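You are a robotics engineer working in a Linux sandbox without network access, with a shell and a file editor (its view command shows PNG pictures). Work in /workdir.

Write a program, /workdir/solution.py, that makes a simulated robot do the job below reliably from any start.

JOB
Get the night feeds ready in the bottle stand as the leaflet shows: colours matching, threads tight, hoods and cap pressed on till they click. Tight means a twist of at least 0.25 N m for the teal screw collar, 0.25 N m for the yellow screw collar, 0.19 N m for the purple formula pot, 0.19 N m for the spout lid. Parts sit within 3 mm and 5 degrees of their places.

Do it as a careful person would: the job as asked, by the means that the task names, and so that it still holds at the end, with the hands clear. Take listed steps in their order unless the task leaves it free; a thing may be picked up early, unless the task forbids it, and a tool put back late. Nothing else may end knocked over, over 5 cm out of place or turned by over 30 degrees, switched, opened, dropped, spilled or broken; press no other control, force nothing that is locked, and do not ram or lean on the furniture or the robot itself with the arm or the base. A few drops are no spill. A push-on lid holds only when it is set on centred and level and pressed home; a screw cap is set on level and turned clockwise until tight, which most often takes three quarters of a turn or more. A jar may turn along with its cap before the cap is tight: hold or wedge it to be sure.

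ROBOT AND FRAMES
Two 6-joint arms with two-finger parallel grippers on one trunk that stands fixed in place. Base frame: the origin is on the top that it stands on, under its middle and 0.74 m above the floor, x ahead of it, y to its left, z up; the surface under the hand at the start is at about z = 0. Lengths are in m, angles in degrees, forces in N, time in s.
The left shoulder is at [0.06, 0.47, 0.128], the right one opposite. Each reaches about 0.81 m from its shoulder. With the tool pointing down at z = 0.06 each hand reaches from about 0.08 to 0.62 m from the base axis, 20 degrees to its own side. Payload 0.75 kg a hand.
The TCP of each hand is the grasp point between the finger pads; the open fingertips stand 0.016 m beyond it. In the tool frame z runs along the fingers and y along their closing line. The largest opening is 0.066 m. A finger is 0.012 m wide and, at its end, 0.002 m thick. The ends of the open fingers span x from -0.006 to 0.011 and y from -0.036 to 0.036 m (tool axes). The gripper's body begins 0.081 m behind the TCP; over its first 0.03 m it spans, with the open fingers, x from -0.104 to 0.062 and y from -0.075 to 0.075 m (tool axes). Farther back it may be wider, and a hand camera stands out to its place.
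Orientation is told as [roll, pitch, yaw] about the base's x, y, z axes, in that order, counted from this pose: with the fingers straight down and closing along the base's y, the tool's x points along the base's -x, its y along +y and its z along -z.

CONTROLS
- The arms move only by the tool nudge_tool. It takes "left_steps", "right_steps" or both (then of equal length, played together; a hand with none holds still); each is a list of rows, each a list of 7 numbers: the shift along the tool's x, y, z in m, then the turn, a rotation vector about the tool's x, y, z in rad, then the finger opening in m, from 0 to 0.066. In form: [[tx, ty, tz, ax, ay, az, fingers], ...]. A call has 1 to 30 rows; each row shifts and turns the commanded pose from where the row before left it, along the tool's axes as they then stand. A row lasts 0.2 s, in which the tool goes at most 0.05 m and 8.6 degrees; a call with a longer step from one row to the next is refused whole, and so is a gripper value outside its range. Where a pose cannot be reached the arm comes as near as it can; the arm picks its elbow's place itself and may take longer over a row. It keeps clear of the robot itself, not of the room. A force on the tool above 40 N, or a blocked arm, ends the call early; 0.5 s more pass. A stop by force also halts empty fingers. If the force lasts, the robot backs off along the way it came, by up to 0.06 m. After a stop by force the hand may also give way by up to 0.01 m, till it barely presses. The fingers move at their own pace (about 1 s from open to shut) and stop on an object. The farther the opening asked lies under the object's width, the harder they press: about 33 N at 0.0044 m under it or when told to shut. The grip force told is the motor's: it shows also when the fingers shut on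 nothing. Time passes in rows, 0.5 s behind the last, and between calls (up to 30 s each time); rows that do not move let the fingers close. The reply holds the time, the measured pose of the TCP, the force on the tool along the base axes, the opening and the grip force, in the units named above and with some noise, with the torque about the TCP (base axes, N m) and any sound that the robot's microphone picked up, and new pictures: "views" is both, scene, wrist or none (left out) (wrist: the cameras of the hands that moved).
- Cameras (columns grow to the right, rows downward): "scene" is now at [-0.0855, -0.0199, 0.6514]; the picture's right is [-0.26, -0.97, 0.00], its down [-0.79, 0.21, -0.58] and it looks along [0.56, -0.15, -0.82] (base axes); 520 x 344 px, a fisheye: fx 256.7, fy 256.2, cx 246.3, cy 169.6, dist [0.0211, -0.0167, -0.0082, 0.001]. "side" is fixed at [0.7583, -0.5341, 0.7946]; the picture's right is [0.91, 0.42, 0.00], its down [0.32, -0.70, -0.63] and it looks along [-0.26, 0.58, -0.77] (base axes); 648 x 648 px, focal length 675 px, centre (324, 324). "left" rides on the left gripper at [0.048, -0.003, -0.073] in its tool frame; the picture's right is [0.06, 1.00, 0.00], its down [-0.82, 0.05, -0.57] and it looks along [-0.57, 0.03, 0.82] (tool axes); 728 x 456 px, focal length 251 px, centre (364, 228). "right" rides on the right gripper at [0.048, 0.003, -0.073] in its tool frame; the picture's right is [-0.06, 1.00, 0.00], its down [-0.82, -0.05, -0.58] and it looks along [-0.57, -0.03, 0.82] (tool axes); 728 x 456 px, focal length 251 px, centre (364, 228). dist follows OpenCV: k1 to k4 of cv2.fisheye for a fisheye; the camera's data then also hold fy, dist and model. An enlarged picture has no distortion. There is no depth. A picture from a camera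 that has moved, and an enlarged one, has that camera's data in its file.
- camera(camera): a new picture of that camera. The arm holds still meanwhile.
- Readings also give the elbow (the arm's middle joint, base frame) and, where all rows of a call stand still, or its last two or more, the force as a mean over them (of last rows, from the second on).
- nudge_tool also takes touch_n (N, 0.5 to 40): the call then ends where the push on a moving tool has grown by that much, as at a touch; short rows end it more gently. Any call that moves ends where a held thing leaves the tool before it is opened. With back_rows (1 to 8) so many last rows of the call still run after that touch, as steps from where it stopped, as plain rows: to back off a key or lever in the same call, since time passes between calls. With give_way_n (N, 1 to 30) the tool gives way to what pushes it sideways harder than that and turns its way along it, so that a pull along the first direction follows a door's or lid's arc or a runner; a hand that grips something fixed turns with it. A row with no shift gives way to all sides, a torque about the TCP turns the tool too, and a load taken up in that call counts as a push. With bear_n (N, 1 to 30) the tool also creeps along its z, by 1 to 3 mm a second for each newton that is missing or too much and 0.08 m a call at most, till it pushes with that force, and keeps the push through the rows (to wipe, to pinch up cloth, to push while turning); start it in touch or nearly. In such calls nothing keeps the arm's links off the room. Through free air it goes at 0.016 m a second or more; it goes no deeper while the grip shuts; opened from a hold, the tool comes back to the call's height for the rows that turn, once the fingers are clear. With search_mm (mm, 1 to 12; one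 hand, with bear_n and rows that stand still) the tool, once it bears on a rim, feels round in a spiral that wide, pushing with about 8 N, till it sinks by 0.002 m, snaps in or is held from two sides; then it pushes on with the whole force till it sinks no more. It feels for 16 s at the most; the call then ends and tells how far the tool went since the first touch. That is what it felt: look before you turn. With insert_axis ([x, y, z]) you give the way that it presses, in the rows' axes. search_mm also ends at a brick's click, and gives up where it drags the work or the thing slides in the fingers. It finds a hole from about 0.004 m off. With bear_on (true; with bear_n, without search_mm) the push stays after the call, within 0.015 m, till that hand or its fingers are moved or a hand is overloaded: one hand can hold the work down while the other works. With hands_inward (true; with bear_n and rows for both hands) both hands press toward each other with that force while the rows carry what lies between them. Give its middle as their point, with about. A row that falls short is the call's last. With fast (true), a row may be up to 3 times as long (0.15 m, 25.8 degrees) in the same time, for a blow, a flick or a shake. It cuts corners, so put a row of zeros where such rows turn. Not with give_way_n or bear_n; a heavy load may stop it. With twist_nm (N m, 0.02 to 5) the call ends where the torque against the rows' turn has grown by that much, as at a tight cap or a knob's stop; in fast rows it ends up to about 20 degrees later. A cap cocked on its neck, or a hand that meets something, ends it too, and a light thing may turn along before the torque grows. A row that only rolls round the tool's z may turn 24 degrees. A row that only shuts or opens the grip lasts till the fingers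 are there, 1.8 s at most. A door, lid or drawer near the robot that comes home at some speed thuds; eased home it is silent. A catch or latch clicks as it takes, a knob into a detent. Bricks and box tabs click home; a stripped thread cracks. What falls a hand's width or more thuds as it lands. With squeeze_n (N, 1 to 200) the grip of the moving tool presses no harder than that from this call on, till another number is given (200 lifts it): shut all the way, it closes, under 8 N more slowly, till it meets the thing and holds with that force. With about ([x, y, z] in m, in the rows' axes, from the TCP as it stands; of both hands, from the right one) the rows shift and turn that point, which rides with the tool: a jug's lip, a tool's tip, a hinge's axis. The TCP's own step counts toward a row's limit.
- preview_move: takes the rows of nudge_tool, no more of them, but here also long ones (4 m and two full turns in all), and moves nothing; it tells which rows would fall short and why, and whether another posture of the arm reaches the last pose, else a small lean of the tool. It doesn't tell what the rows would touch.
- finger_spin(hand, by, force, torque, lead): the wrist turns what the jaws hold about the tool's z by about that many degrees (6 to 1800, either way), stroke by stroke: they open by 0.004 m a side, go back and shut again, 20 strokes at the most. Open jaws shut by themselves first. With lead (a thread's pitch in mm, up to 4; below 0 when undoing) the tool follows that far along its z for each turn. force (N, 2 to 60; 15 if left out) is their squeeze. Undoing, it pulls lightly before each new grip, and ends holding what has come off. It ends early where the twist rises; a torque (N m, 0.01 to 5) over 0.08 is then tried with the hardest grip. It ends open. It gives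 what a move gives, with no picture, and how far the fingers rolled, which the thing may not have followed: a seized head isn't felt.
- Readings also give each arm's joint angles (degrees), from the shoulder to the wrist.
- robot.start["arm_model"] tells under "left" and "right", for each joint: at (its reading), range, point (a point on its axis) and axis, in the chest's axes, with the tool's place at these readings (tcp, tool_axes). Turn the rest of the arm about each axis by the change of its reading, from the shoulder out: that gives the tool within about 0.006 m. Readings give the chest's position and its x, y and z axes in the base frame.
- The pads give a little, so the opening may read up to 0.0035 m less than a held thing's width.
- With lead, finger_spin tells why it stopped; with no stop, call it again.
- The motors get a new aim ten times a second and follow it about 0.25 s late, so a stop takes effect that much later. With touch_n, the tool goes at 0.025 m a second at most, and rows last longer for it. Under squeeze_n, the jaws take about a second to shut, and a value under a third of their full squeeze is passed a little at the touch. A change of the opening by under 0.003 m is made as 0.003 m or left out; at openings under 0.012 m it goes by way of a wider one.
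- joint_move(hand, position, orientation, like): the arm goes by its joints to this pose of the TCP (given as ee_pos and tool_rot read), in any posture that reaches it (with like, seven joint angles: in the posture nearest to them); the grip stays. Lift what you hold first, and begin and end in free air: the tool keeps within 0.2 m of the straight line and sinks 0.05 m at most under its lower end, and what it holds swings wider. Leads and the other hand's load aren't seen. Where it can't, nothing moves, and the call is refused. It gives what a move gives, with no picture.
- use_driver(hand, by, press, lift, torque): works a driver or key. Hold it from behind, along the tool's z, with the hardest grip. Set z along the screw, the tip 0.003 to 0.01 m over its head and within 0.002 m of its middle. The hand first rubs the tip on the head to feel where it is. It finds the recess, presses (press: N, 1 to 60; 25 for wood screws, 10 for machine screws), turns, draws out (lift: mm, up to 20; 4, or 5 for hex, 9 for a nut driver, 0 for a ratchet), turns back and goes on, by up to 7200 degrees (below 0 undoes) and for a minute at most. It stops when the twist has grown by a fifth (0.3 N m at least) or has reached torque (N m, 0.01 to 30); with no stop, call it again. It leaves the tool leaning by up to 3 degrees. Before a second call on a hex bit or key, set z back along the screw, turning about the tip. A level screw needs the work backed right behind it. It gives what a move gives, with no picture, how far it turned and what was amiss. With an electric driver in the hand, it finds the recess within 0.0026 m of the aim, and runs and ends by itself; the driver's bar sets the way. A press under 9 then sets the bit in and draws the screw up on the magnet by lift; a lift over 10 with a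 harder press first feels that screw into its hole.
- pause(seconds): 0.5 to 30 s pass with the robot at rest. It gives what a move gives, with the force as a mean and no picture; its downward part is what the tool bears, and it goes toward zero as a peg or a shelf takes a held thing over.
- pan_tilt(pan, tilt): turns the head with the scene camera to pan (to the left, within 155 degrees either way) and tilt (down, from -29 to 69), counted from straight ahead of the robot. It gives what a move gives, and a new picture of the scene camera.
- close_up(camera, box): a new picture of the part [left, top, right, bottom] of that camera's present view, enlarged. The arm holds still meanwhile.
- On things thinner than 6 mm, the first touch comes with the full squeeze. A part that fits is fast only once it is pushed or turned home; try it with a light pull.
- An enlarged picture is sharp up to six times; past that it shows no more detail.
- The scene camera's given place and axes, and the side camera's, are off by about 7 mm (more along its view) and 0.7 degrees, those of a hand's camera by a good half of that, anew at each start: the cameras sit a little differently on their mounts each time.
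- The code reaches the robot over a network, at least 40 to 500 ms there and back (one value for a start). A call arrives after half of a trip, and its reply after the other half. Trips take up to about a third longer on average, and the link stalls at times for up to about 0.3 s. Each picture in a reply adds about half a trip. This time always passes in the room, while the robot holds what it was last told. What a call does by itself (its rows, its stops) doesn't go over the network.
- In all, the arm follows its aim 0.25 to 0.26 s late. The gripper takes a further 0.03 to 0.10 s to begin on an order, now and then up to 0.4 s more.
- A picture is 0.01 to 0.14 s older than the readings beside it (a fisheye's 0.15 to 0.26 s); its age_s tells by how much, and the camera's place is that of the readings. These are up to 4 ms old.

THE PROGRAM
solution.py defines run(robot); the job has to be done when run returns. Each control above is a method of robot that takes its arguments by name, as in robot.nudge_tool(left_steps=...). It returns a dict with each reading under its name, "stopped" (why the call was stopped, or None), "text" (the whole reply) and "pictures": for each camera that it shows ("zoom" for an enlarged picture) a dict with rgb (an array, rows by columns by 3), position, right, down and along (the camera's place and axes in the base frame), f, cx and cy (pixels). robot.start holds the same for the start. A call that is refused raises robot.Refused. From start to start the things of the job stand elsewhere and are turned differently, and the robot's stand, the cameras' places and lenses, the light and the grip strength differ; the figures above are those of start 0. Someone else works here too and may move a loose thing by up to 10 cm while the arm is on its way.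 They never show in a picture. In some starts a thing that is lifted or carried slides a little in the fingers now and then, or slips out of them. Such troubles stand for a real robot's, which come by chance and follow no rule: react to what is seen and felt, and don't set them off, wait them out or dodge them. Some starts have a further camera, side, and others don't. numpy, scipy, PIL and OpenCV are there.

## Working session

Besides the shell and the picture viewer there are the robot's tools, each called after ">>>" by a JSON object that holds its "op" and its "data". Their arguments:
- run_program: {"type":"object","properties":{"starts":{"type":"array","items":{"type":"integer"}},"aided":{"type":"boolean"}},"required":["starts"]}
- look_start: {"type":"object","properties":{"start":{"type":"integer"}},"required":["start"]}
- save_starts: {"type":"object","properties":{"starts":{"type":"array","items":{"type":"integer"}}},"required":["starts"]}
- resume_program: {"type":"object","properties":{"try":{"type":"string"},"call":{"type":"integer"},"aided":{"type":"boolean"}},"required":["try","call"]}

Start 0 reads:
time_s: 0.0
left_ee_pos: [0.3092, 0.1727, 0.2586]
left_tool_rot: [0.9, 0.7, -0.2]
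left_ft_force: [0.4, -0.2, 0.1]
left_wrist_torque: [-0.02, -0.01, -0.01]
left_finger_gap: 0.0659
left_gripper_force: 0.1
left_joint angles: [50.0, 6.8, 0.0, 75.6, 0.0, 98.8, 49.7]
left_elbow: [0.121, 0.3971, 0.4189]
right_ee_pos: [0.341, -0.0817, 0.2132]
right_tool_rot: [-1.1, 0.9, 0.6]
right_ft_force: [1.1, 1.0, 0.4]
right_wrist_torque: [-0.03, 0.02, -0.01]
right_finger_gap: 0.0659
right_gripper_force: 0.0
right_joint angles: [54.0, 26.5, 0.0, 55.3, 0.1, 99.6, 53.4]
right_elbow: [0.17, -0.3181, 0.37]
chest position: [0.0, -0.0002, 0.128]
chest axes: [[1.0, 0.0, 0.0], [0.0, 1.0, 0.0], [0.0, 0.0, 1.0]]
head pan, tilt: [-15.0, 54.7]
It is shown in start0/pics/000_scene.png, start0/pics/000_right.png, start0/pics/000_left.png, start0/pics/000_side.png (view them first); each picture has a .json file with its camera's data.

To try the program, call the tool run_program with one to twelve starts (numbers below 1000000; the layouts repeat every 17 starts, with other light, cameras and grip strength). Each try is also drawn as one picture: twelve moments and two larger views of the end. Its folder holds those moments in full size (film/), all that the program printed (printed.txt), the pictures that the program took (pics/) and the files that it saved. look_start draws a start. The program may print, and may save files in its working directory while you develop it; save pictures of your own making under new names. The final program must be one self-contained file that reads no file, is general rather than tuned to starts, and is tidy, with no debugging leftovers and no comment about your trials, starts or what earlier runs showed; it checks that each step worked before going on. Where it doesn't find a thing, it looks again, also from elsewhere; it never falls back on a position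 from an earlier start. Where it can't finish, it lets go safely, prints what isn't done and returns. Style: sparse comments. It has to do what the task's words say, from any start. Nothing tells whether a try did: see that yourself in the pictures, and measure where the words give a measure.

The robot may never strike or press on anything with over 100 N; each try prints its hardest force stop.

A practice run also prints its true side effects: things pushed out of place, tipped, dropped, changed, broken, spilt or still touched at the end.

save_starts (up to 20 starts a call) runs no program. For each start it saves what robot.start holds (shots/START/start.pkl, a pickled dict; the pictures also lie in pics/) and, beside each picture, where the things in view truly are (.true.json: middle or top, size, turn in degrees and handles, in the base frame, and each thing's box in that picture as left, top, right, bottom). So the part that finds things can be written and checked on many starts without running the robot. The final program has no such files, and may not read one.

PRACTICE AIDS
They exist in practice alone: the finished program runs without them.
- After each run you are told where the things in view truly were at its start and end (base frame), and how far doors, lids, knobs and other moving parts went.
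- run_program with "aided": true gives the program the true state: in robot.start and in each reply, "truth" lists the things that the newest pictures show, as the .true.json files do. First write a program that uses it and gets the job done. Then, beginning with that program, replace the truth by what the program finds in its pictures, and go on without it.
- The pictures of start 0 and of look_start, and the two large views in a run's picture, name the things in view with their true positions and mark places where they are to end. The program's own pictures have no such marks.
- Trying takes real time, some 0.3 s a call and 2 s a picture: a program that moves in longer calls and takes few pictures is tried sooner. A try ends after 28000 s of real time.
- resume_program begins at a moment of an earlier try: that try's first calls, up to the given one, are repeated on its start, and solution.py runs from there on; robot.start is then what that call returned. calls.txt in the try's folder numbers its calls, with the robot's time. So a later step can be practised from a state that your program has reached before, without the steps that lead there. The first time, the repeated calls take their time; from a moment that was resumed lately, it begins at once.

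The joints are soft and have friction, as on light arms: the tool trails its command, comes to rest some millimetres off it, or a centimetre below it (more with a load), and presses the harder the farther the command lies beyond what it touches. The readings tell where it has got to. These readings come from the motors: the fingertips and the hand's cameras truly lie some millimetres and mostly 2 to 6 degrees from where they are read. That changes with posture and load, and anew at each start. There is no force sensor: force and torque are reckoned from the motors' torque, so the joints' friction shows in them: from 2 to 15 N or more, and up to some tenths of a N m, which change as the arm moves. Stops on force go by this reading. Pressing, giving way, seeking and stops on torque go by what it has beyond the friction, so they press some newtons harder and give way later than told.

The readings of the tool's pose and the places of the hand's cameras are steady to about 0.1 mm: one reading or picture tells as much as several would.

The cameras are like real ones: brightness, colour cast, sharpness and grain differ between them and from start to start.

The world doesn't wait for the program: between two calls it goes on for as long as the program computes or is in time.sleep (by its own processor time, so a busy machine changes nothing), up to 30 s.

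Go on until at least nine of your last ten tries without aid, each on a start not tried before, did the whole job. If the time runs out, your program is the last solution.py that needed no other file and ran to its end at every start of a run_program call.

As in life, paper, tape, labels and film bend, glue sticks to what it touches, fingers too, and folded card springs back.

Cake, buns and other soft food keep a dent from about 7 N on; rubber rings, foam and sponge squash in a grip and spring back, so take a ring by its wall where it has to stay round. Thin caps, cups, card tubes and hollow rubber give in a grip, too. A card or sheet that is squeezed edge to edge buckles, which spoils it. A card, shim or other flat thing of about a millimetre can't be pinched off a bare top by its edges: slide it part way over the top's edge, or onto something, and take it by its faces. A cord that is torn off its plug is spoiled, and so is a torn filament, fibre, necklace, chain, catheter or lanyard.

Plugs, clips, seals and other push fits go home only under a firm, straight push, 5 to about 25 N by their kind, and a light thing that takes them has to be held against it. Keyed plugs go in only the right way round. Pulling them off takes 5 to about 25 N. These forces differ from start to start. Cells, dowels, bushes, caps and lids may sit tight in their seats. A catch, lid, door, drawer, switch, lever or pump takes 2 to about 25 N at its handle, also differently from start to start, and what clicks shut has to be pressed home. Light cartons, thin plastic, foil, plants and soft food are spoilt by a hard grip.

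```bash
cd /workdir; ls -laR . | head -60; for f in start0/pics/*.json; do echo $f; cat $f; echo; done; nproc; free -g; python3 -V; pip list 2>/dev/null
```

```text
.:
total 16
drwxr-xr-x  4 agent agent 4096 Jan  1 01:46 .
drwxr-xr-x 22 root  root  4096 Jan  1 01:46 ..
drwxr-xr-x  2 agent agent 4096 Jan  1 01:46 pics
drwxr-xr-x  3 agent agent 4096 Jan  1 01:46 start0

./pics:
total 8
drwxr-xr-x 2 agent agent 4096 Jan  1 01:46 .
drwxr-xr-x 4 agent agent 4096 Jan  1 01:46 ..

./start0:
total 12
drwxr-xr-x 3 agent agent 4096 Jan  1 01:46 .
drwxr-xr-x 4 agent agent 4096 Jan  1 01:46 ..
drwxr-xr-x 2 agent agent 4096 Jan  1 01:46 pics

./start0/pics:
total 1900
drwxr-xr-x 2 agent agent   4096 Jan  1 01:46 .
drwxr-xr-x 3 agent agent   4096 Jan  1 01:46 ..
-rw-r--r-- 1 agent agent    197 Jan  1  1970 000_left.json
-rw-r--r-- 1 agent agent 468177 Jan  1  1970 000_left.png
-rw-r--r-- 1 agent agent    200 Jan  1  1970 000_right.json
-rw-r--r-- 1 agent agent 484516 Jan  1  1970 000_right.png
-rw-r--r-- 1 agent agent    275 Jan  1  1970 000_scene.json
-rw-r--r-- 1 agent agent 284854 Jan  1  1970 000_scene.png
-rw-r--r-- 1 agent agent    197 Jan  1  1970 000_side.json
-rw-r--r-- 1 agent agent 673521 Jan  1  1970 000_side.png
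start0/pics/000_left.json
{"position": [0.2623, 0.1685, 0.3323], "right": [-0.0556, 0.9983, 0.0172], "down": [0.825, 0.0362, 0.5641], "along": [0.5625, 0.0455, -0.8256], "f": 250.9, "cx": 364.0, "cy": 228.0, "age_s": 0.045}
start0/pics/000_right.json
{"position": [0.2944, -0.0784, 0.2861], "right": [0.049, 0.9986, -0.0192], "down": [0.8261, -0.0297, 0.5627], "along": [0.5613, -0.0435, -0.8264], "f": 250.9, "cx": 364.0, "cy": 228.0, "age_s": 0.041}
start0/pics/000_scene.json
{"position": [-0.0855, -0.0199, 0.6514], "right": [-0.258, -0.9661, 0.0], "down": [-0.7882, 0.2105, -0.5783], "along": [0.5588, -0.1492, -0.8158], "f": 256.7, "cx": 246.3, "cy": 169.6, "fy": 256.2, "dist": [0.0211, -0.0167, -0.0082, 0.001], "model": "fisheye", "age_s": 0.23}
start0/pics/000_side.json
{"position": [0.7583, -0.5341, 0.7946], "right": [0.9093, 0.4163, 0.0], "down": [0.3223, -0.704, -0.6328], "along": [-0.2634, 0.5754, -0.7743], "f": 675.1, "cx": 324.0, "cy": 324.0, "age_s": 0.037}
2
               total        used        free      shared  buff/cache   available
Mem:               3           0           3           0           0           3
Swap:              0           0           0
Python 3.13.15
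```

View /workdir/start0/pics/000_scene.png

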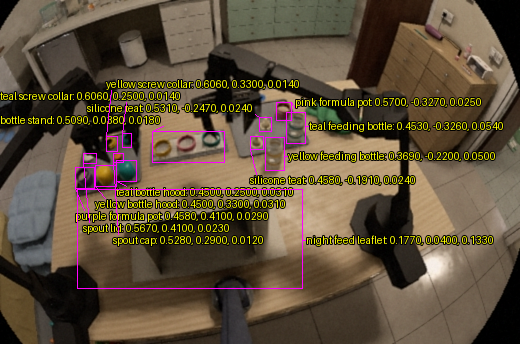

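View /workdir/start0/pics/000_right.png

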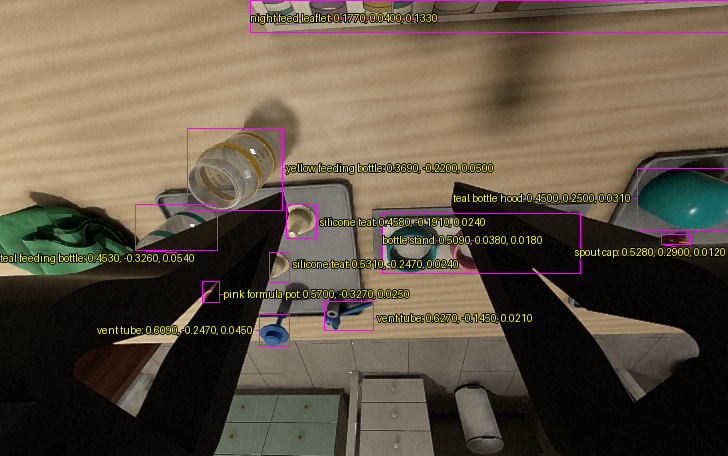

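View /workdir/start0/pics/000_left.png

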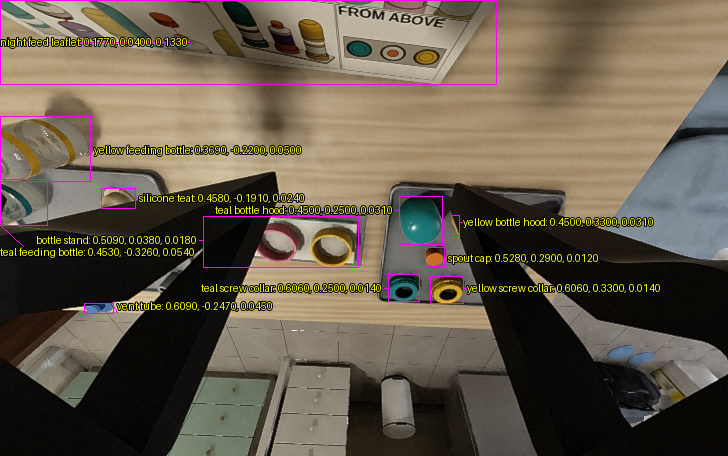

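View /workdir/start0/pics/000_side.png

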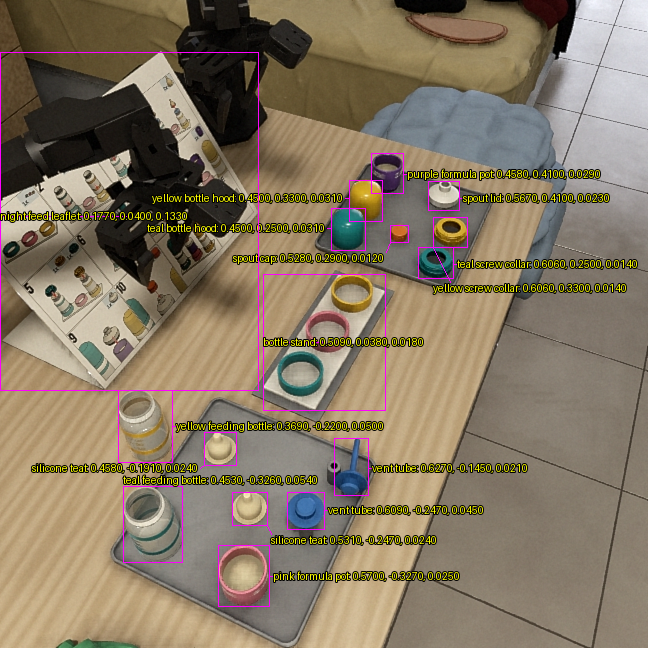

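>>> {"op": "save_starts", "data": {"starts": [0,1,2,3,4,5,6,7,8,9,10,11,12,13,14,15,16]}}

```text
shots/0: start.pkl, pics/000_scene.true.json, pics/000_right.true.json, pics/000_left.true.json, pics/000_side.true.json
shots/1: start.pkl, pics/000_scene.true.json, pics/000_right.true.json, pics/000_left.true.json, pics/000_side.true.json
shots/2: start.pkl, pics/000_scene.true.json, pics/000_right.true.json, pics/000_left.true.json, pics/000_side.true.json
shots/3: start.pkl, pics/000_scene.true.json, pics/000_right.true.json, pics/000_left.true.json, pics/000_side.true.json
shots/4: start.pkl, pics/000_scene.true.json, pics/000_right.true.json, pics/000_left.true.json, pics/000_side.true.json
shots/5: start.pkl, pics/000_scene.true.json, pics/000_right.true.json, pics/000_left.true.json, pics/000_side.true.json
shots/6: start.pkl, pics/000_scene.true.json, pics/000_right.true.json, pics/000_left.true.json, pics/000_side.true.json
shots/7: start.pkl, pics/000_scene.true.json, pics/000_right.true.json, pics/000_left.true.json, pics/000_side.true.json
shots/8: start.pkl, pics/000_scene.true.json, pics/000_right.true.json, pics/000_left.true.json, pics/000_side.true.json
shots/9: start.pkl, pics/000_scene.true.json, pics/000_right.true.json, pics/000_left.true.json, pics/000_side.true.json
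shots/10: start.pkl, pics/000_scene.true.json, pics/000_right.true.json, pics/000_left.true.json, pics/000_side.true.json
shots/11: start.pkl, pics/000_scene.true.json, pics/000_right.true.json, pics/000_left.true.json, pics/000_side.true.json
shots/12: start.pkl, pics/000_scene.true.json, pics/000_right.true.json, pics/000_left.true.json, pics/000_side.true.json
shots/13: start.pkl, pics/000_scene.true.json, pics/000_right.true.json, pics/000_left.true.json, pics/000_side.true.json
shots/14: start.pkl, pics/000_scene.true.json, pics/000_right.true.json, pics/000_left.true.json, pics/000_side.true.json
shots/15: start.pkl, pics/000_scene.true.json, pics/000_right.true.json, pics/000_left.true.json, pics/000_side.true.json
shots/16: start.pkl, pics/000_scene.true.json, pics/000_right.true.json, pics/000_left.true.json, pics/000_side.true.json
```

>>> {"op": "look_start", "data": {"start": 1}}

```text
time_s: 0.0
left_ee_pos: [0.3398, 0.2435, 0.215]
left_tool_rot: [0.7, 0.9, -0.2]
left_ft_force: [0.7, -0.4, 0.0]
left_wrist_torque: [0.02, 0.0, 0.0]
left_finger_gap: 0.066
left_gripper_force: 0.1
left_joint angles: [39.0, 1.0, 0.0, 91.4, 0.1, 88.8, 38.7]
left_elbow: [0.11, 0.4289, 0.4271]
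right_ee_pos: [0.3294, -0.1242, 0.2581]
right_tool_rot: [-0.9, 0.9, 0.5]
right_ft_force: [-0.6, 0.0, 0.1]
right_wrist_torque: [0.01, 0.0, -0.03]
right_finger_gap: 0.066
right_gripper_force: 0.0
right_joint angles: [52.0, 18.1, 0.0, 59.8, 0.1, 103.4, 51.6]
right_elbow: [0.152, -0.352, 0.3951]
chest position: [0.0002, -0.0, 0.1281]
chest axes: [[1.0, 0.0, 0.0], [0.0, 1.0, 0.0], [0.0, 0.0, 1.0]]
head pan, tilt: [-9.1, 30.8]
pictures: runs/002_start1/pics/000_scene.png, runs/002_start1/pics/000_right.png, runs/002_start1/pics/000_left.png, runs/002_start1/pics/000_side.png
```

```bash
cd /workdir; ls -R shots/0 shots/1 runs; cat shots/0/pics/000_side.true.json; echo; python3 -c "
import pickle
s=pickle.load(open('shots/0/start.pkl','rb'))
for k,v in s.items():
    if k=='pictures':
        for c,p in v.items(): print(c,{a:(b if a!='rgb' else b.shape) for a,b in p.items()})
    else: print(k,repr(v))
"; python3 -c "import numpy,scipy,cv2,PIL;print(numpy.__version__,scipy.__version__,cv2.__version__,PIL.__version__)"; python3 -c "import matplotlib"; python3 -c "import torch";  python3 -c "import sklearn"; which gcc g++ cc clang
```

```text
runs:
002_start1

runs/002_start1:
pics

runs/002_start1/pics:
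000_left.json
000_left.png
000_right.json
000_right.png
000_scene.json
000_scene.png
000_side.json
000_side.png

shots/0:
pics
start.pkl

shots/0/pics:
000_left.json
000_left.png
000_left.true.json
000_right.json
000_right.png
000_right.true.json
000_scene.json
000_scene.png
000_scene.true.json
000_side.json
000_side.png
000_side.true.json

shots/1:
pics
start.pkl

shots/1/pics:
000_left.json
000_left.png
000_left.true.json
000_right.json
000_right.png
000_right.true.json
000_scene.json
000_scene.png
000_scene.true.json
000_side.json
000_side.png
000_side.true.json
{"time_s": 0.0, "things": [{"name": "bottle stand", "centre": [0.509, 0.038, 0.018], "size": [0.245, 0.082, 0.028], "yaw": 88.0, "tilt": 0, "foot_top_z": [0.004, 0.032], "box": [263, 274, 385, 410]}, {"name": "teal feeding bottle", "centre": [0.453, -0.326, 0.054], "size": [0.054, 0.054, 0.1], "yaw": 90.0, "tilt": 0, "foot_top_z": [0.004, 0.104], "box": [123, 486, 182, 562]}, {"name": "vent tube", "centre": [0.609, -0.247, 0.045], "size": [0.042, 0.042, 0.081], "yaw": 0.0, "tilt": 0, "foot_top_z": [0.004, 0.085], "box": [287, 492, 324, 529]}, {"name": "silicone teat", "centre": [0.531, -0.247, 0.024], "size": [0.042, 0.042, 0.04], "yaw": 0.0, "tilt": 0, "foot_top_z": [0.004, 0.044], "box": [232, 492, 267, 525]}, {"name": "yellow feeding bottle", "centre": [0.369, -0.22, 0.05], "size": [0.054, 0.054, 0.1], "yaw": -65.0, "tilt": 0, "foot_top_z": [0.0, 0.1], "box": [118, 390, 172, 462]}, {"name": "vent tube", "centre": [0.627, -0.145, 0.021], "size": [0.042, 0.042, 0.081], "yaw": 16.0, "tilt": 81, "foot_top_z": [-0.008, 0.049], "box": [334, 438, 368, 495]}, {"name": "silicone teat", "centre": [0.458, -0.191, 0.024], "size": [0.042, 0.042, 0.04], "yaw": -10.0, "tilt": 0, "foot_top_z": [0.004, 0.044], "box": [204,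 432, 236, 465]}, {"name": "pink formula pot", "centre": [0.57, -0.327, 0.025], "size": [0.054, 0.054, 0.042], "yaw": 90.0, "tilt": 0, "foot_top_z": [0.004, 0.046], "box": [218, 545, 269, 606]}, {"name": "teal screw collar", "centre": [0.606, 0.25, 0.014], "size": [0.056, 0.056, 0.019], "yaw": 0.0, "tilt": 0, "foot_top_z": [0.004, 0.023], "box": [418, 247, 453, 278]}, {"name": "teal bottle hood", "centre": [0.45, 0.25, 0.031], "size": [0.056, 0.056, 0.054], "yaw": 0.0, "tilt": 0, "foot_top_z": [0.004, 0.058], "box": [331, 208, 365, 250]}, {"name": "yellow screw collar", "centre": [0.606, 0.33, 0.014], "size": [0.056, 0.056, 0.019], "yaw": 0.0, "tilt": 0, "foot_top_z": [0.004, 0.023], "box": [433, 217, 467, 247]}, {"name": "yellow bottle hood", "centre": [0.45, 0.33, 0.031], "size": [0.056, 0.056, 0.054], "yaw": 0.0, "tilt": 0, "foot_top_z": [0.004, 0.058], "box": [349, 180, 382, 221]}, {"name": "purple formula pot", "centre": [0.458, 0.41, 0.029], "size": [0.054, 0.054, 0.05], "yaw": 90.0, "tilt": 0, "foot_top_z": [0.004, 0.054], "box": [371, 153, 403, 193]}, {"name": "spout lid", "centre": [0.567, 0.41, 0.023], "size": [0.054, 0.054, 0.038], "yaw": 90.0, "tilt": 0, "foot_top_z": [0.004, 0.042], "box": [428, 181, 459, 210]}, {"name": "spout cap", "centre": [0.528, 0.29, 0.012], "size": [0.028, 0.028, 0.016], "yaw": 0.0, "tilt": 0, "foot_top_z": [0.004, 0.02], "box": [390, 225, 408, 242]}, {"name": "night feed leaflet", "centre": [0.177, 0.04, 0.133], "size": [0.42, 0.193, 0.265], "yaw": 87.0, "tilt": 0, "foot_top_z": [0.0, 0.265], "box": [0, 52, 258, 390]}]}
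stopped None
text 'time_s: 0.0\nleft_ee_pos: [0.3092, 0.1727, 0.2586]\nleft_tool_rot: [0.9, 0.7, -0.2]\nleft_ft_force: [0.4, -0.2, 0.1]\nleft_wrist_torque: [-0.02, -0.01, -0.01]\nleft_finger_gap: 0.0659\nleft_gripper_force: 0.1\nleft_joint angles: [50.0, 6.8, 0.0, 75.6, 0.0, 98.8, 49.7]\nleft_elbow: [0.121, 0.3971, 0.4189]\nright_ee_pos: [0.341, -0.0817, 0.2132]\nright_tool_rot: [-1.1, 0.9, 0.6]\nright_ft_force: [1.1, 1.0, 0.4]\nright_wrist_torque: [-0.03, 0.02, -0.01]\nright_finger_gap: 0.0659\nright_gripper_force: 0.0\nright_joint angles: [54.0, 26.5, 0.0, 55.3, 0.1, 99.6, 53.4]\nright_elbow: [0.17, -0.3181, 0.37]\nchest position: [0.0, -0.0002, 0.128]\nchest axes: [[1.0, 0.0, 0.0], [0.0, 1.0, 0.0], [0.0, 0.0, 1.0]]\nhead pan, tilt: [-15.0, 54.7]'
time_s 0.0
left_ee_pos [0.3092, 0.1727, 0.2586]
left_tool_rot [0.9, 0.7, -0.2]
left_ft_force [0.4, -0.2, 0.1]
left_wrist_torque [-0.02, -0.01, -0.01]
left_finger_gap 0.0659
left_gripper_force 0.1
left_joint angles [50.0, 6.8, 0.0, 75.6, 0.0, 98.8, 49.7]
left_elbow [0.121, 0.3971, 0.4189]
right_ee_pos [0.341, -0.0817, 0.2132]
right_tool_rot [-1.1, 0.9, 0.6]
right_ft_force [1.1, 1.0, 0.4]
right_wrist_torque [-0.03, 0.02, -0.01]
right_finger_gap 0.0659
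right_gripper_force 0.0
right_joint angles [54.0, 26.5, 0.0, 55.3, 0.1, 99.6, 53.4]
right_elbow [0.17, -0.3181, 0.37]
chest position [0.0, -0.0002, 0.128]
chest axes [[1.0, 0.0, 0.0], [0.0, 1.0, 0.0], [0.0, 0.0, 1.0]]
head pan, tilt [-15.0, 54.7]
scene {'position': array([-0.0855, -0.0199,  0.6514]), 'right': array([-0.258 , -0.9661,  0.    ]), 'down': array([-0.7882,  0.2105, -0.5783]), 'along': array([ 0.5588, -0.1492, -0.8158]), 'f': 256.7, 'cx': 246.3, 'cy': 169.6, 'fy': 256.2, 'dist': array([ 0.0211, -0.0167, -0.0082,  0.001 ]), 'model': 'fisheye', 'age_s': 0.23, 'rgb': (344, 520, 3)}
right {'position': array([ 0.2944, -0.0784,  0.2861]), 'right': array([ 0.049 ,  0.9986, -0.0192]), 'down': array([ 0.8261, -0.0297,  0.5627]), 'along': array([ 0.5613, -0.0435, -0.8264]), 'f': 250.9, 'cx': 364.0, 'cy': 228.0, 'age_s': 0.041, 'rgb': (456, 728, 3)}
left {'position': array([0.2623, 0.1685, 0.3323]), 'right': array([-0.0556,  0.9983,  0.0172]), 'down': array([0.825 , 0.0362, 0.5641]), 'along': array([ 0.5625,  0.0455, -0.8256]), 'f': 250.9, 'cx': 364.0, 'cy': 228.0, 'age_s': 0.045, 'rgb': (456, 728, 3)}
side {'position': array([ 0.7583, -0.5341,  0.7946]), 'right': array([0.9093, 0.4163, 0.    ]), 'down': array([ 0.3223, -0.704 , -0.6328]), 'along': array([-0.2634,  0.5754, -0.7743]), 'f': 675.1, 'cx': 324.0, 'cy': 324.0, 'age_s': 0.037, 'rgb': (648, 648, 3)}
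arm_model {'left': {'at': [50.03, 6.82, 0.0, 75.6, 0.01, 98.79, 49.75], 'range': [[-175.0, 175.0], [-104.0, 70.0], [0.0, 0.0], [2.0, 178.0], [-175.0, 175.0], [-105.0, 126.0], [-175.0, 175.0]], 'point': [[0.06, 0.47, -0.048], [0.06, 0.47, 0.0], [0.06, 0.47, 0.0], [0.1209, 0.3974, 0.2908], [0.2482, 0.2454, 0.3172], [0.3119, 0.1694, 0.3304], [0.3105, 0.1711, 0.2257]], 'axis': [[0.0, 0.0, -1.0], [0.7664, 0.6423, 0.0], [0.0, 0.0, 0.0], [0.7664, 0.6423, 0.0], [-0.6367, 0.7597, -0.1318], [0.7664, 0.6423, -0.0002], [0.0137, -0.0161, 0.9998]], 'slides': [False, False, False, False, False, False, False], 'tcp': [0.3092, 0.1726, 0.1307], 'tool_axes': [[-0.9999, 0.0041, 0.013], [0.0043, 0.9999, 0.016], [-0.0129, 0.0161, -0.9998]]}, 'right': {'at': [54.05, 26.51, 0.0, 55.26, 0.09, 99.61, 53.43], 'range': [[-175.0, 175.0], [-104.0, 70.0], [0.0, 0.0], [2.0, 178.0], [-175.0, 175.0], [-105.0, 126.0], [-175.0, 175.0]], 'point': [[0.06, -0.47, -0.048], [0.06, -0.47, 0.0], [0.06, -0.47, 0.0], [0.1699, -0.3185, 0.2419], [0.2861, -0.1582, 0.2705], [0.3442, -0.0781, 0.2848], [0.3426, -0.0801, 0.1801]], 'axis': [[0.0, 0.0, 1.0], [-0.8095, 0.5871, 0.0], [0.0, 0.0, 0.0], [-0.8095, 0.5871, 0.0], [0.581, 0.8012, 0.1431], [-0.8097, 0.5869, 0.0016], [-0.0155, -0.0187, -0.9997]], 'slides': [False, False, False, False, False, False, False], 'tcp': [0.3412, -0.0818, 0.0851], 'tool_axes': [[-0.9998, -0.0102, 0.0149], [-0.0105, 0.9998, -0.0185], [-0.0147, -0.0187, -0.9997]]}}
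2.3.5 1.16.1 4.12.0 12.3.0Traceback (most recent call last):
  File "<string>", line 1, in <module>
    import matplotlib
ModuleNotFoundError: No module named 'matplotlib'
Traceback (most recent call last):
  File "<string>", line 1, in <module>
    import torch
ModuleNotFoundError: No module named 'torch'
Traceback (most recent call last):
  File "<string>", line 1, in <module>
    import sklearn
ModuleNotFoundError: No module named 'sklearn'
which: no gcc in (/usr/local/sbin:/usr/local/bin:/usr/sbin:/usr/bin:/sbin:/bin)
which: no g++ in (/usr/local/sbin:/usr/local/bin:/usr/sbin:/usr/bin:/sbin:/bin)
which: no cc in (/usr/local/sbin:/usr/local/bin:/usr/sbin:/usr/bin:/sbin:/bin)
which: no clang in (/usr/local/sbin:/usr/local/bin:/usr/sbin:/usr/bin:/sbin:/bin)
```

View /workdir/runs/002_start1/pics/000_side.png

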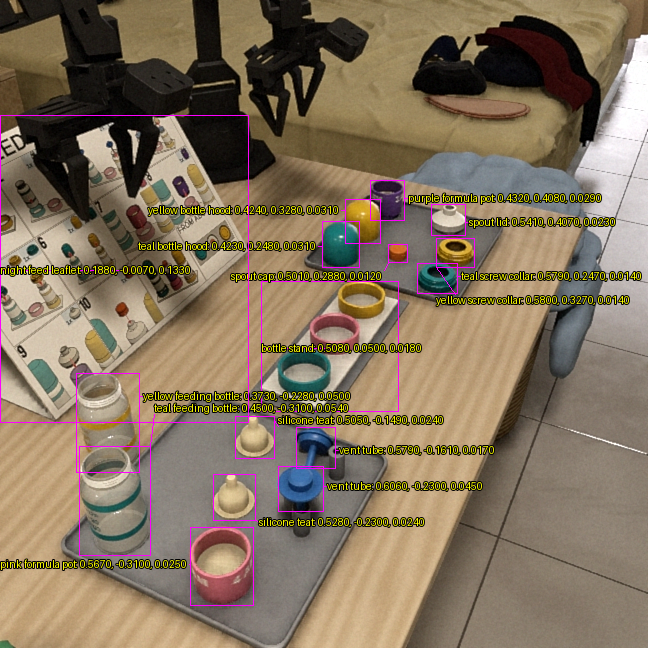

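View /workdir/shots/0/pics/000_side.png

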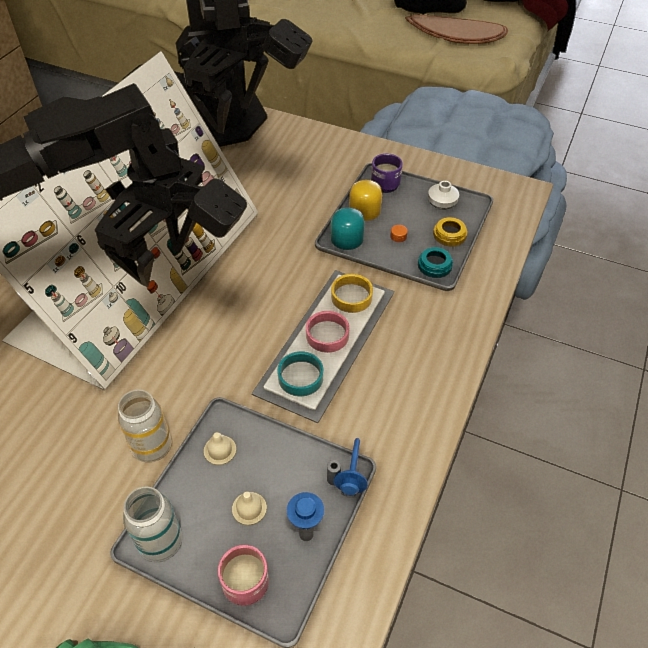

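```bash
cd /workdir; mkdir -p dev; cat > dev/overview.py <<'E'
import json,glob,pickle,numpy as np
from PIL import Image
for s in range(17):
    th={}
    for c in ['scene','side','left','right']:
        try: d=json.load(open(f'shots/{s}/pics/000_{c}.true.json'))
        except: continue
        for t in d['things']:
            th[(t['name'],tuple(t['centre']))]=t
    st=pickle.load(open(f'shots/{s}/start.pkl','rb'))
    print('START',s,list(st['pictures']),st['left_ee_pos'],st['right_ee_pos'],st['head pan, tilt'])
    for k,t in sorted(th.items()):
        print('  ',t['name'].ljust(24),t['centre'],t['size'],t['yaw'],t['tilt'],t['foot_top_z'],{a:b for a,b in t.items() if a not in('name','centre','size','yaw','tilt','foot_top_z','box')} or '')
ims=[Image.open(f'shots/{s}/pics/000_side.png').resize((486,486)) for s in range(17)]
for k in range(2):
    W=Image.new('RGB',(486*3,486*3))
    for i,im in enumerate(ims[k*9:k*9+9]): W.paste(im,(i%3*486,i//3*486))
    W.save(f'dev/side{k}.png')
E
python3 dev/overview.py
```

```text
START 0 ['scene', 'right', 'left', 'side'] [0.3092, 0.1727, 0.2586] [0.341, -0.0817, 0.2132] [-15.0, 54.7]
   bottle stand             [0.509, 0.038, 0.018] [0.245, 0.082, 0.028] 88.0 0 [0.004, 0.032] 
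   night feed leaflet       [0.177, 0.04, 0.133] [0.42, 0.193, 0.265] 87.0 0 [0.0, 0.265] 
   pink formula pot         [0.57, -0.327, 0.025] [0.054, 0.054, 0.042] 90.0 0 [0.004, 0.046] 
   purple formula pot       [0.458, 0.41, 0.029] [0.054, 0.054, 0.05] 90.0 0 [0.004, 0.054] 
   silicone teat            [0.458, -0.191, 0.024] [0.042, 0.042, 0.04] -10.0 0 [0.004, 0.044] 
   silicone teat            [0.531, -0.247, 0.024] [0.042, 0.042, 0.04] 0.0 0 [0.004, 0.044] 
   spout cap                [0.528, 0.29, 0.012] [0.028, 0.028, 0.016] 0.0 0 [0.004, 0.02] 
   spout lid                [0.567, 0.41, 0.023] [0.054, 0.054, 0.038] 90.0 0 [0.004, 0.042] 
   teal bottle hood         [0.45, 0.25, 0.031] [0.056, 0.056, 0.054] 0.0 0 [0.004, 0.058] 
   teal feeding bottle      [0.453, -0.326, 0.054] [0.054, 0.054, 0.1] 90.0 0 [0.004, 0.104] 
   teal screw collar        [0.606, 0.25, 0.014] [0.056, 0.056, 0.019] 0.0 0 [0.004, 0.023] 
   vent tube                [0.609, -0.247, 0.045] [0.042, 0.042, 0.081] 0.0 0 [0.004, 0.085] 
   vent tube                [0.627, -0.145, 0.021] [0.042, 0.042, 0.081] 16.0 81 [-0.008, 0.049] 
   yellow bottle hood       [0.45, 0.33, 0.031] [0.056, 0.056, 0.054] 0.0 0 [0.004, 0.058] 
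   yellow feeding bottle    [0.369, -0.22, 0.05] [0.054, 0.054, 0.1] -65.0 0 [0.0, 0.1] 
   yellow screw collar      [0.606, 0.33, 0.014] [0.056, 0.056, 0.019] 0.0 0 [0.004, 0.023] 
START 1 ['scene', 'right', 'left', 'side'] [0.3398, 0.2435, 0.215] [0.3294, -0.1242, 0.2581] [-9.1, 30.8]
   bottle stand             [0.508, 0.05, 0.018] [0.245, 0.082, 0.028] 90.0 0 [0.004, 0.032] 
   night feed leaflet       [0.188, -0.007, 0.133] [0.42, 0.193, 0.265] 89.0 0 [0.0, 0.265] 
   pink formula pot         [0.567, -0.31, 0.025] [0.054, 0.054, 0.042] 90.0 0 [0.004, 0.046] 
   purple formula pot       [0.432, 0.408, 0.029] [0.054, 0.054, 0.05] 90.0 0 [0.004, 0.054] 
   silicone teat            [0.505, -0.149, 0.024] [0.042, 0.042, 0.04] 64.0 0 [0.004, 0.044] 
   silicone teat            [0.528, -0.23, 0.024] [0.042, 0.042, 0.04] 0.0 0 [0.004, 0.044] 
   spout cap                [0.501, 0.288, 0.012] [0.028, 0.028, 0.016] 0.0 0 [0.004, 0.02] 
   spout lid                [0.541, 0.407, 0.023] [0.054, 0.054, 0.038] 90.0 0 [0.004, 0.042] 
   teal bottle hood         [0.423, 0.248, 0.031] [0.056, 0.056, 0.054] 0.0 0 [0.004, 0.058] 
   teal feeding bottle      [0.45, -0.31, 0.054] [0.054, 0.054, 0.1] 90.0 0 [0.004, 0.104] 
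   teal screw collar        [0.579, 0.247, 0.014] [0.056, 0.056, 0.019] 0.0 0 [0.004, 0.023] 
   vent tube                [0.579, -0.161, 0.017] [0.042, 0.042, 0.081] -166.0 75 [-0.013, 0.048] 
   vent tube                [0.606, -0.23, 0.045] [0.042, 0.042, 0.081] 0.0 0 [0.004, 0.085] 
   yellow bottle hood       [0.424, 0.328, 0.031] [0.056, 0.056, 0.054] 0.0 0 [0.004, 0.058] 
   yellow feeding bottle    [0.373, -0.228, 0.05] [0.054, 0.054, 0.1] -98.0 0 [0.0, 0.1] 
   yellow screw collar      [0.58, 0.327, 0.014] [0.056, 0.056, 0.019] 0.0 0 [0.004, 0.023] 
START 2 ['scene', 'right', 'left', 'side'] [0.3766, 0.1799, 0.2145] [0.3377, -0.0957, 0.2135] [5.8, 35.7]
   bottle stand             [0.508, 0.05, 0.018] [0.245, 0.082, 0.028] 90.0 0 [0.004, 0.032] 
   night feed leaflet       [0.173, -0.006, 0.133] [0.42, 0.193, 0.265] 91.0 0 [0.0, 0.265] 
   pink formula pot         [0.567, -0.31, 0.025] [0.054, 0.054, 0.042] 90.0 0 [0.004, 0.046] 
   purple formula pot       [0.454, 0.411, 0.029] [0.054, 0.054, 0.05] 91.0 0 [0.004, 0.054] 
   silicone teat            [0.528, -0.23, 0.024] [0.042, 0.042, 0.04] 0.0 0 [0.004, 0.044] 
   silicone teat            [0.528, -0.15, 0.024] [0.042, 0.042, 0.04] 0.0 0 [0.004, 0.044] 
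   spout cap                [0.527, 0.293, 0.012] [0.028, 0.028, 0.016] 1.0 0 [0.004, 0.02] 
   spout lid                [0.563, 0.414, 0.023] [0.054, 0.054, 0.038] 91.0 0 [0.004, 0.042] 
   teal bottle hood         [0.45, 0.251, 0.031] [0.056, 0.056, 0.054] 1.0 0 [0.004, 0.058] 
   teal feeding bottle      [0.45, -0.31, 0.054] [0.054, 0.054, 0.1] 90.0 0 [0.004, 0.104] 
   teal screw collar        [0.606, 0.255, 0.014] [0.056, 0.056, 0.019] 1.0 0 [0.004, 0.023] 
   vent tube                [0.435, -0.122, 0.02] [0.042, 0.042, 0.081] 72.0 80 [-0.007, 0.048] 
   vent tube                [0.631, -0.182, 0.015] [0.042, 0.042, 0.081] 79.0 79 [-0.017, 0.047] 
   yellow bottle hood       [0.448, 0.331, 0.031] [0.056, 0.056, 0.054] 1.0 0 [0.004, 0.058] 
   yellow feeding bottle    [0.437, -0.204, 0.054] [0.054, 0.054, 0.1] -104.0 0 [0.004, 0.104] 
   yellow screw collar      [0.604, 0.335, 0.014] [0.056, 0.056, 0.019] 1.0 0 [0.004, 0.023] 
START 3 ['scene', 'right', 'left', 'side'] [0.3619, 0.2086, 0.2145] [0.342, -0.0808, 0.2129] [18.4, 25.8]
   bottle stand             [0.509, 0.051, 0.018] [0.245, 0.082, 0.028] 92.0 0 [0.004, 0.032] 
   night feed leaflet       [0.18, 0.047, 0.133] [0.42, 0.193, 0.265] 84.0 0 [0.0, 0.265] 
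   pink formula pot         [0.567, -0.31, 0.025] [0.054, 0.054, 0.042] 90.0 0 [0.004, 0.046] 
   purple formula pot       [0.458, 0.41, 0.029] [0.054, 0.054, 0.05] 90.0 0 [0.004, 0.054] 
   silicone teat            [0.435, -0.139, 0.024] [0.042, 0.042, 0.04] 5.0 0 [0.004, 0.044] 
   silicone teat            [0.528, -0.23, 0.024] [0.042, 0.042, 0.04] 0.0 0 [0.004, 0.044] 
   spout cap                [0.528, 0.29, 0.012] [0.028, 0.028, 0.016] 0.0 0 [0.004, 0.02] 
   spout lid                [0.567, 0.41, 0.023] [0.054, 0.054, 0.038] 90.0 0 [0.004, 0.042] 
   teal bottle hood         [0.45, 0.25, 0.031] [0.056, 0.056, 0.054] 0.0 0 [0.004, 0.058] 
   teal feeding bottle      [0.45, -0.31, 0.054] [0.054, 0.054, 0.1] 90.0 0 [0.004, 0.104] 
   teal screw collar        [0.606, 0.25, 0.014] [0.056, 0.056, 0.019] 0.0 0 [0.004, 0.023] 
   vent tube                [0.568, -0.164, 0.017] [0.042, 0.042, 0.081] -169.0 75 [-0.013, 0.048] 
   vent tube                [0.606, -0.23, 0.045] [0.042, 0.042, 0.081] 0.0 0 [0.004, 0.085] 
   yellow bottle hood       [0.45, 0.33, 0.031] [0.056, 0.056, 0.054] 0.0 0 [0.004, 0.058] 
   yellow feeding bottle    [0.45, -0.23, 0.054] [0.054, 0.054, 0.1] 130.0 0 [0.004, 0.104] 
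   yellow screw collar      [0.606, 0.33, 0.014] [0.056, 0.056, 0.019] 0.0 0 [0.004, 0.023] 
START 4 ['scene', 'right', 'left', 'side'] [0.3183, 0.1545, 0.2687] [0.3313, -0.1172, 0.235] [-6.7, 65.9]
   bottle stand             [0.533, 0.042, 0.018] [0.245, 0.082, 0.028] 87.0 0 [0.004, 0.032] 
   night feed leaflet       [0.188, 0.053, 0.133] [0.42, 0.193, 0.265] 87.0 0 [0.0, 0.265] 
   pink formula pot         [0.562, -0.329, 0.025] [0.054, 0.054, 0.042] 102.0 0 [0.004, 0.046] 
   purple formula pot       [0.458, 0.41, 0.029] [0.054, 0.054, 0.05] 90.0 0 [0.004, 0.054] 
   silicone teat            [0.508, -0.258, 0.024] [0.042, 0.042, 0.04] 12.0 0 [0.004, 0.044] 
   silicone teat            [0.508, -0.19, 0.024] [0.042, 0.042, 0.04] 2.0 0 [0.004, 0.044] 
   spout cap                [0.528, 0.29, 0.012] [0.028, 0.028, 0.016] 0.0 0 [0.004, 0.02] 
   spout lid                [0.567, 0.41, 0.023] [0.054, 0.054, 0.038] 90.0 0 [0.004, 0.042] 
   teal bottle hood         [0.45, 0.25, 0.031] [0.056, 0.056, 0.054] 0.0 0 [0.004, 0.058] 
   teal feeding bottle      [0.448, -0.352, 0.054] [0.054, 0.054, 0.1] 102.0 0 [0.004, 0.104] 
   teal screw collar        [0.606, 0.25, 0.014] [0.056, 0.056, 0.019] 0.0 0 [0.004, 0.023] 
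   vent tube                [0.569, -0.164, 0.045] [0.042, 0.042, 0.081] 12.0 0 [0.004, 0.085] 
   vent tube                [0.606, -0.237, 0.017] [0.042, 0.042, 0.081] -6.0 75 [-0.013, 0.048] 
   yellow bottle hood       [0.45, 0.33, 0.031] [0.056, 0.056, 0.054] 0.0 0 [0.004, 0.058] 
   yellow feeding bottle    [0.413, -0.203, 0.054] [0.054, 0.054, 0.1] 170.0 0 [0.004, 0.104] 
   yellow screw collar      [0.606, 0.33, 0.014] [0.056, 0.056, 0.019] 0.0 0 [0.004, 0.023] 
START 5 ['scene', 'right', 'left', 'side'] [0.2936, 0.1994, 0.3036] [0.3499, -0.688, 0.2029] [-6.4, 50.6]
   bottle stand             [0.533, 0.04, 0.018] [0.245, 0.082, 0.028] 97.0 0 [0.004, 0.032] 
   night feed leaflet       [0.182, 0.044, 0.133] [0.42, 0.193, 0.265] 96.0 0 [0.0, 0.265] 
   pink formula pot         [0.551, -0.328, 0.025] [0.054, 0.054, 0.042] 94.0 0 [0.004, 0.046] 
   purple formula pot       [0.458, 0.41, 0.029] [0.054, 0.054, 0.05] 90.0 0 [0.004, 0.054] 
   silicone teat            [0.5, -0.172, 0.024] [0.042, 0.042, 0.04] 4.0 0 [0.004, 0.044] 
   silicone teat            [0.506, -0.252, 0.024] [0.042, 0.042, 0.04] 4.0 0 [0.004, 0.044] 
   spout cap                [0.528, 0.29, 0.012] [0.028, 0.028, 0.016] 0.0 0 [0.004, 0.02] 
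   spout lid                [0.567, 0.41, 0.023] [0.054, 0.054, 0.038] 90.0 0 [0.004, 0.042] 
   teal bottle hood         [0.45, 0.25, 0.031] [0.056, 0.056, 0.054] 0.0 0 [0.004, 0.058] 
   teal feeding bottle      [0.434, -0.337, 0.054] [0.054, 0.054, 0.1] 94.0 0 [0.004, 0.104] 
   teal screw collar        [0.606, 0.25, 0.014] [0.056, 0.056, 0.019] 0.0 0 [0.004, 0.023] 
   vent tube                [0.434, -0.16, 0.018] [0.042, 0.042, 0.081] 93.0 75 [-0.018, 0.053] 
   vent tube                [0.574, -0.257, 0.045] [0.042, 0.042, 0.081] -177.0 0 [0.004, 0.085] 
   yellow bottle hood       [0.45, 0.33, 0.031] [0.056, 0.056, 0.054] 0.0 0 [0.004, 0.058] 
   yellow feeding bottle    [0.428, -0.257, 0.054] [0.054, 0.054, 0.1] 134.0 0 [0.004, 0.104] 
   yellow screw collar      [0.606, 0.33, 0.014] [0.056, 0.056, 0.019] 0.0 0 [0.004, 0.023] 
START 6 ['scene', 'right', 'left', 'side'] [0.3035, 0.182, 0.2792] [0.3417, -0.0826, 0.2132] [-13.5, 53.5]
   bottle stand             [0.515, 0.041, 0.018] [0.245, 0.082, 0.028] 96.0 0 [0.004, 0.032] 
   night feed leaflet       [0.171, -0.027, 0.133] [0.42, 0.193, 0.265] 91.0 0 [0.0, 0.265] 
   pink formula pot         [0.559, -0.341, 0.025] [0.054, 0.054, 0.042] 90.0 0 [0.004, 0.046] 
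   purple formula pot       [0.458, 0.41, 0.029] [0.054, 0.054, 0.05] 90.0 0 [0.004, 0.054] 
   silicone teat            [0.52, -0.261, 0.024] [0.042, 0.042, 0.04] 0.0 0 [0.004, 0.044] 
   silicone teat            [0.548, -0.174, 0.024] [0.042, 0.042, 0.04] -73.0 0 [0.004, 0.044] 
   spout cap                [0.528, 0.29, 0.012] [0.028, 0.028, 0.016] 0.0 0 [0.004, 0.02] 
   spout lid                [0.567, 0.41, 0.023] [0.054, 0.054, 0.038] 90.0 0 [0.004, 0.042] 
   teal bottle hood         [0.45, 0.25, 0.031] [0.056, 0.056, 0.054] 0.0 0 [0.004, 0.058] 
   teal feeding bottle      [0.442, -0.34, 0.054] [0.054, 0.054, 0.1] 90.0 0 [0.004, 0.104] 
   teal screw collar        [0.606, 0.25, 0.014] [0.056, 0.056, 0.019] 0.0 0 [0.004, 0.023] 
   vent tube                [0.374, -0.298, 0.018] [0.042, 0.042, 0.081] -119.0 84 [-0.007, 0.044] 
   vent tube                [0.598, -0.261, 0.045] [0.042, 0.042, 0.081] 0.0 0 [0.004, 0.085] 
   yellow bottle hood       [0.45, 0.33, 0.031] [0.056, 0.056, 0.054] 0.0 0 [0.004, 0.058] 
   yellow feeding bottle    [0.43, -0.171, 0.054] [0.054, 0.054, 0.1] -17.0 0 [0.004, 0.104] 
   yellow screw collar      [0.606, 0.33, 0.014] [0.056, 0.056, 0.019] 0.0 0 [0.004, 0.023] 
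START 7 ['scene', 'right', 'left', 'side'] [0.313, 0.1647, 0.2613] [0.3456, -0.0634, 0.2127] [-0.3, 56.5]
   bottle stand             [0.508, 0.05, 0.018] [0.245, 0.082, 0.028] 90.0 0 [0.004, 0.032] 
   night feed leaflet       [0.189, 0.006, 0.133] [0.42, 0.193, 0.265] 100.0 0 [0.0, 0.265] 
   pink formula pot         [0.525, -0.33, 0.025] [0.054, 0.054, 0.042] 79.0 0 [0.004, 0.046] 
   purple formula pot       [0.458, 0.41, 0.029] [0.054, 0.054, 0.05] 90.0 0 [0.004, 0.054] 
   silicone teat            [0.468, -0.137, 0.024] [0.042, 0.042, 0.04] 158.0 0 [0.004, 0.044] 
   silicone teat            [0.501, -0.244, 0.024] [0.042, 0.042, 0.04] -11.0 0 [0.004, 0.044] 
   spout cap                [0.528, 0.29, 0.012] [0.028, 0.028, 0.016] 0.0 0 [0.004, 0.02] 
   spout lid                [0.567, 0.41, 0.023] [0.054, 0.054, 0.038] 90.0 0 [0.004, 0.042] 
   teal bottle hood         [0.45, 0.25, 0.031] [0.056, 0.056, 0.054] 0.0 0 [0.004, 0.058] 
   teal feeding bottle      [0.41, -0.308, 0.054] [0.054, 0.054, 0.1] 79.0 0 [0.004, 0.104] 
   teal screw collar        [0.606, 0.25, 0.014] [0.056, 0.056, 0.019] 0.0 0 [0.004, 0.023] 
   vent tube                [0.583, -0.204, 0.017] [0.042, 0.042, 0.081] -112.0 75 [-0.013, 0.048] 
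   vent tube                [0.59, -0.122, 0.016] [0.042, 0.042, 0.081] -31.0 72 [-0.017, 0.048] 
   yellow bottle hood       [0.45, 0.33, 0.031] [0.056, 0.056, 0.054] 0.0 0 [0.004, 0.058] 
   yellow feeding bottle    [0.424, -0.23, 0.054] [0.054, 0.054, 0.1] 119.0 0 [0.004, 0.104] 
   yellow screw collar      [0.606, 0.33, 0.014] [0.056, 0.056, 0.019] 0.0 0 [0.004, 0.023] 
START 8 ['scene', 'right', 'left', 'side'] [0.3504, 0.2278, 0.2147] [0.356, -0.6793, 0.2048] [-15.1, 45.8]
   bottle stand             [0.516, 0.048, 0.018] [0.245, 0.082, 0.028] 89.0 0 [0.004, 0.032] Traceback (most recent call last):
  File "/workdir/dev/overview.py", line 13, in <module>
    print('  ',t['name'].ljust(24),t['centre'],t['size'],t['yaw'],t['tilt'],t['foot_top_z'],{a:b for a,b in t.items() if a not in('name','centre','size','yaw','tilt','foot_top_z','box')} or '')
                                               ~^^^^^^^^
KeyError: 'size'
```

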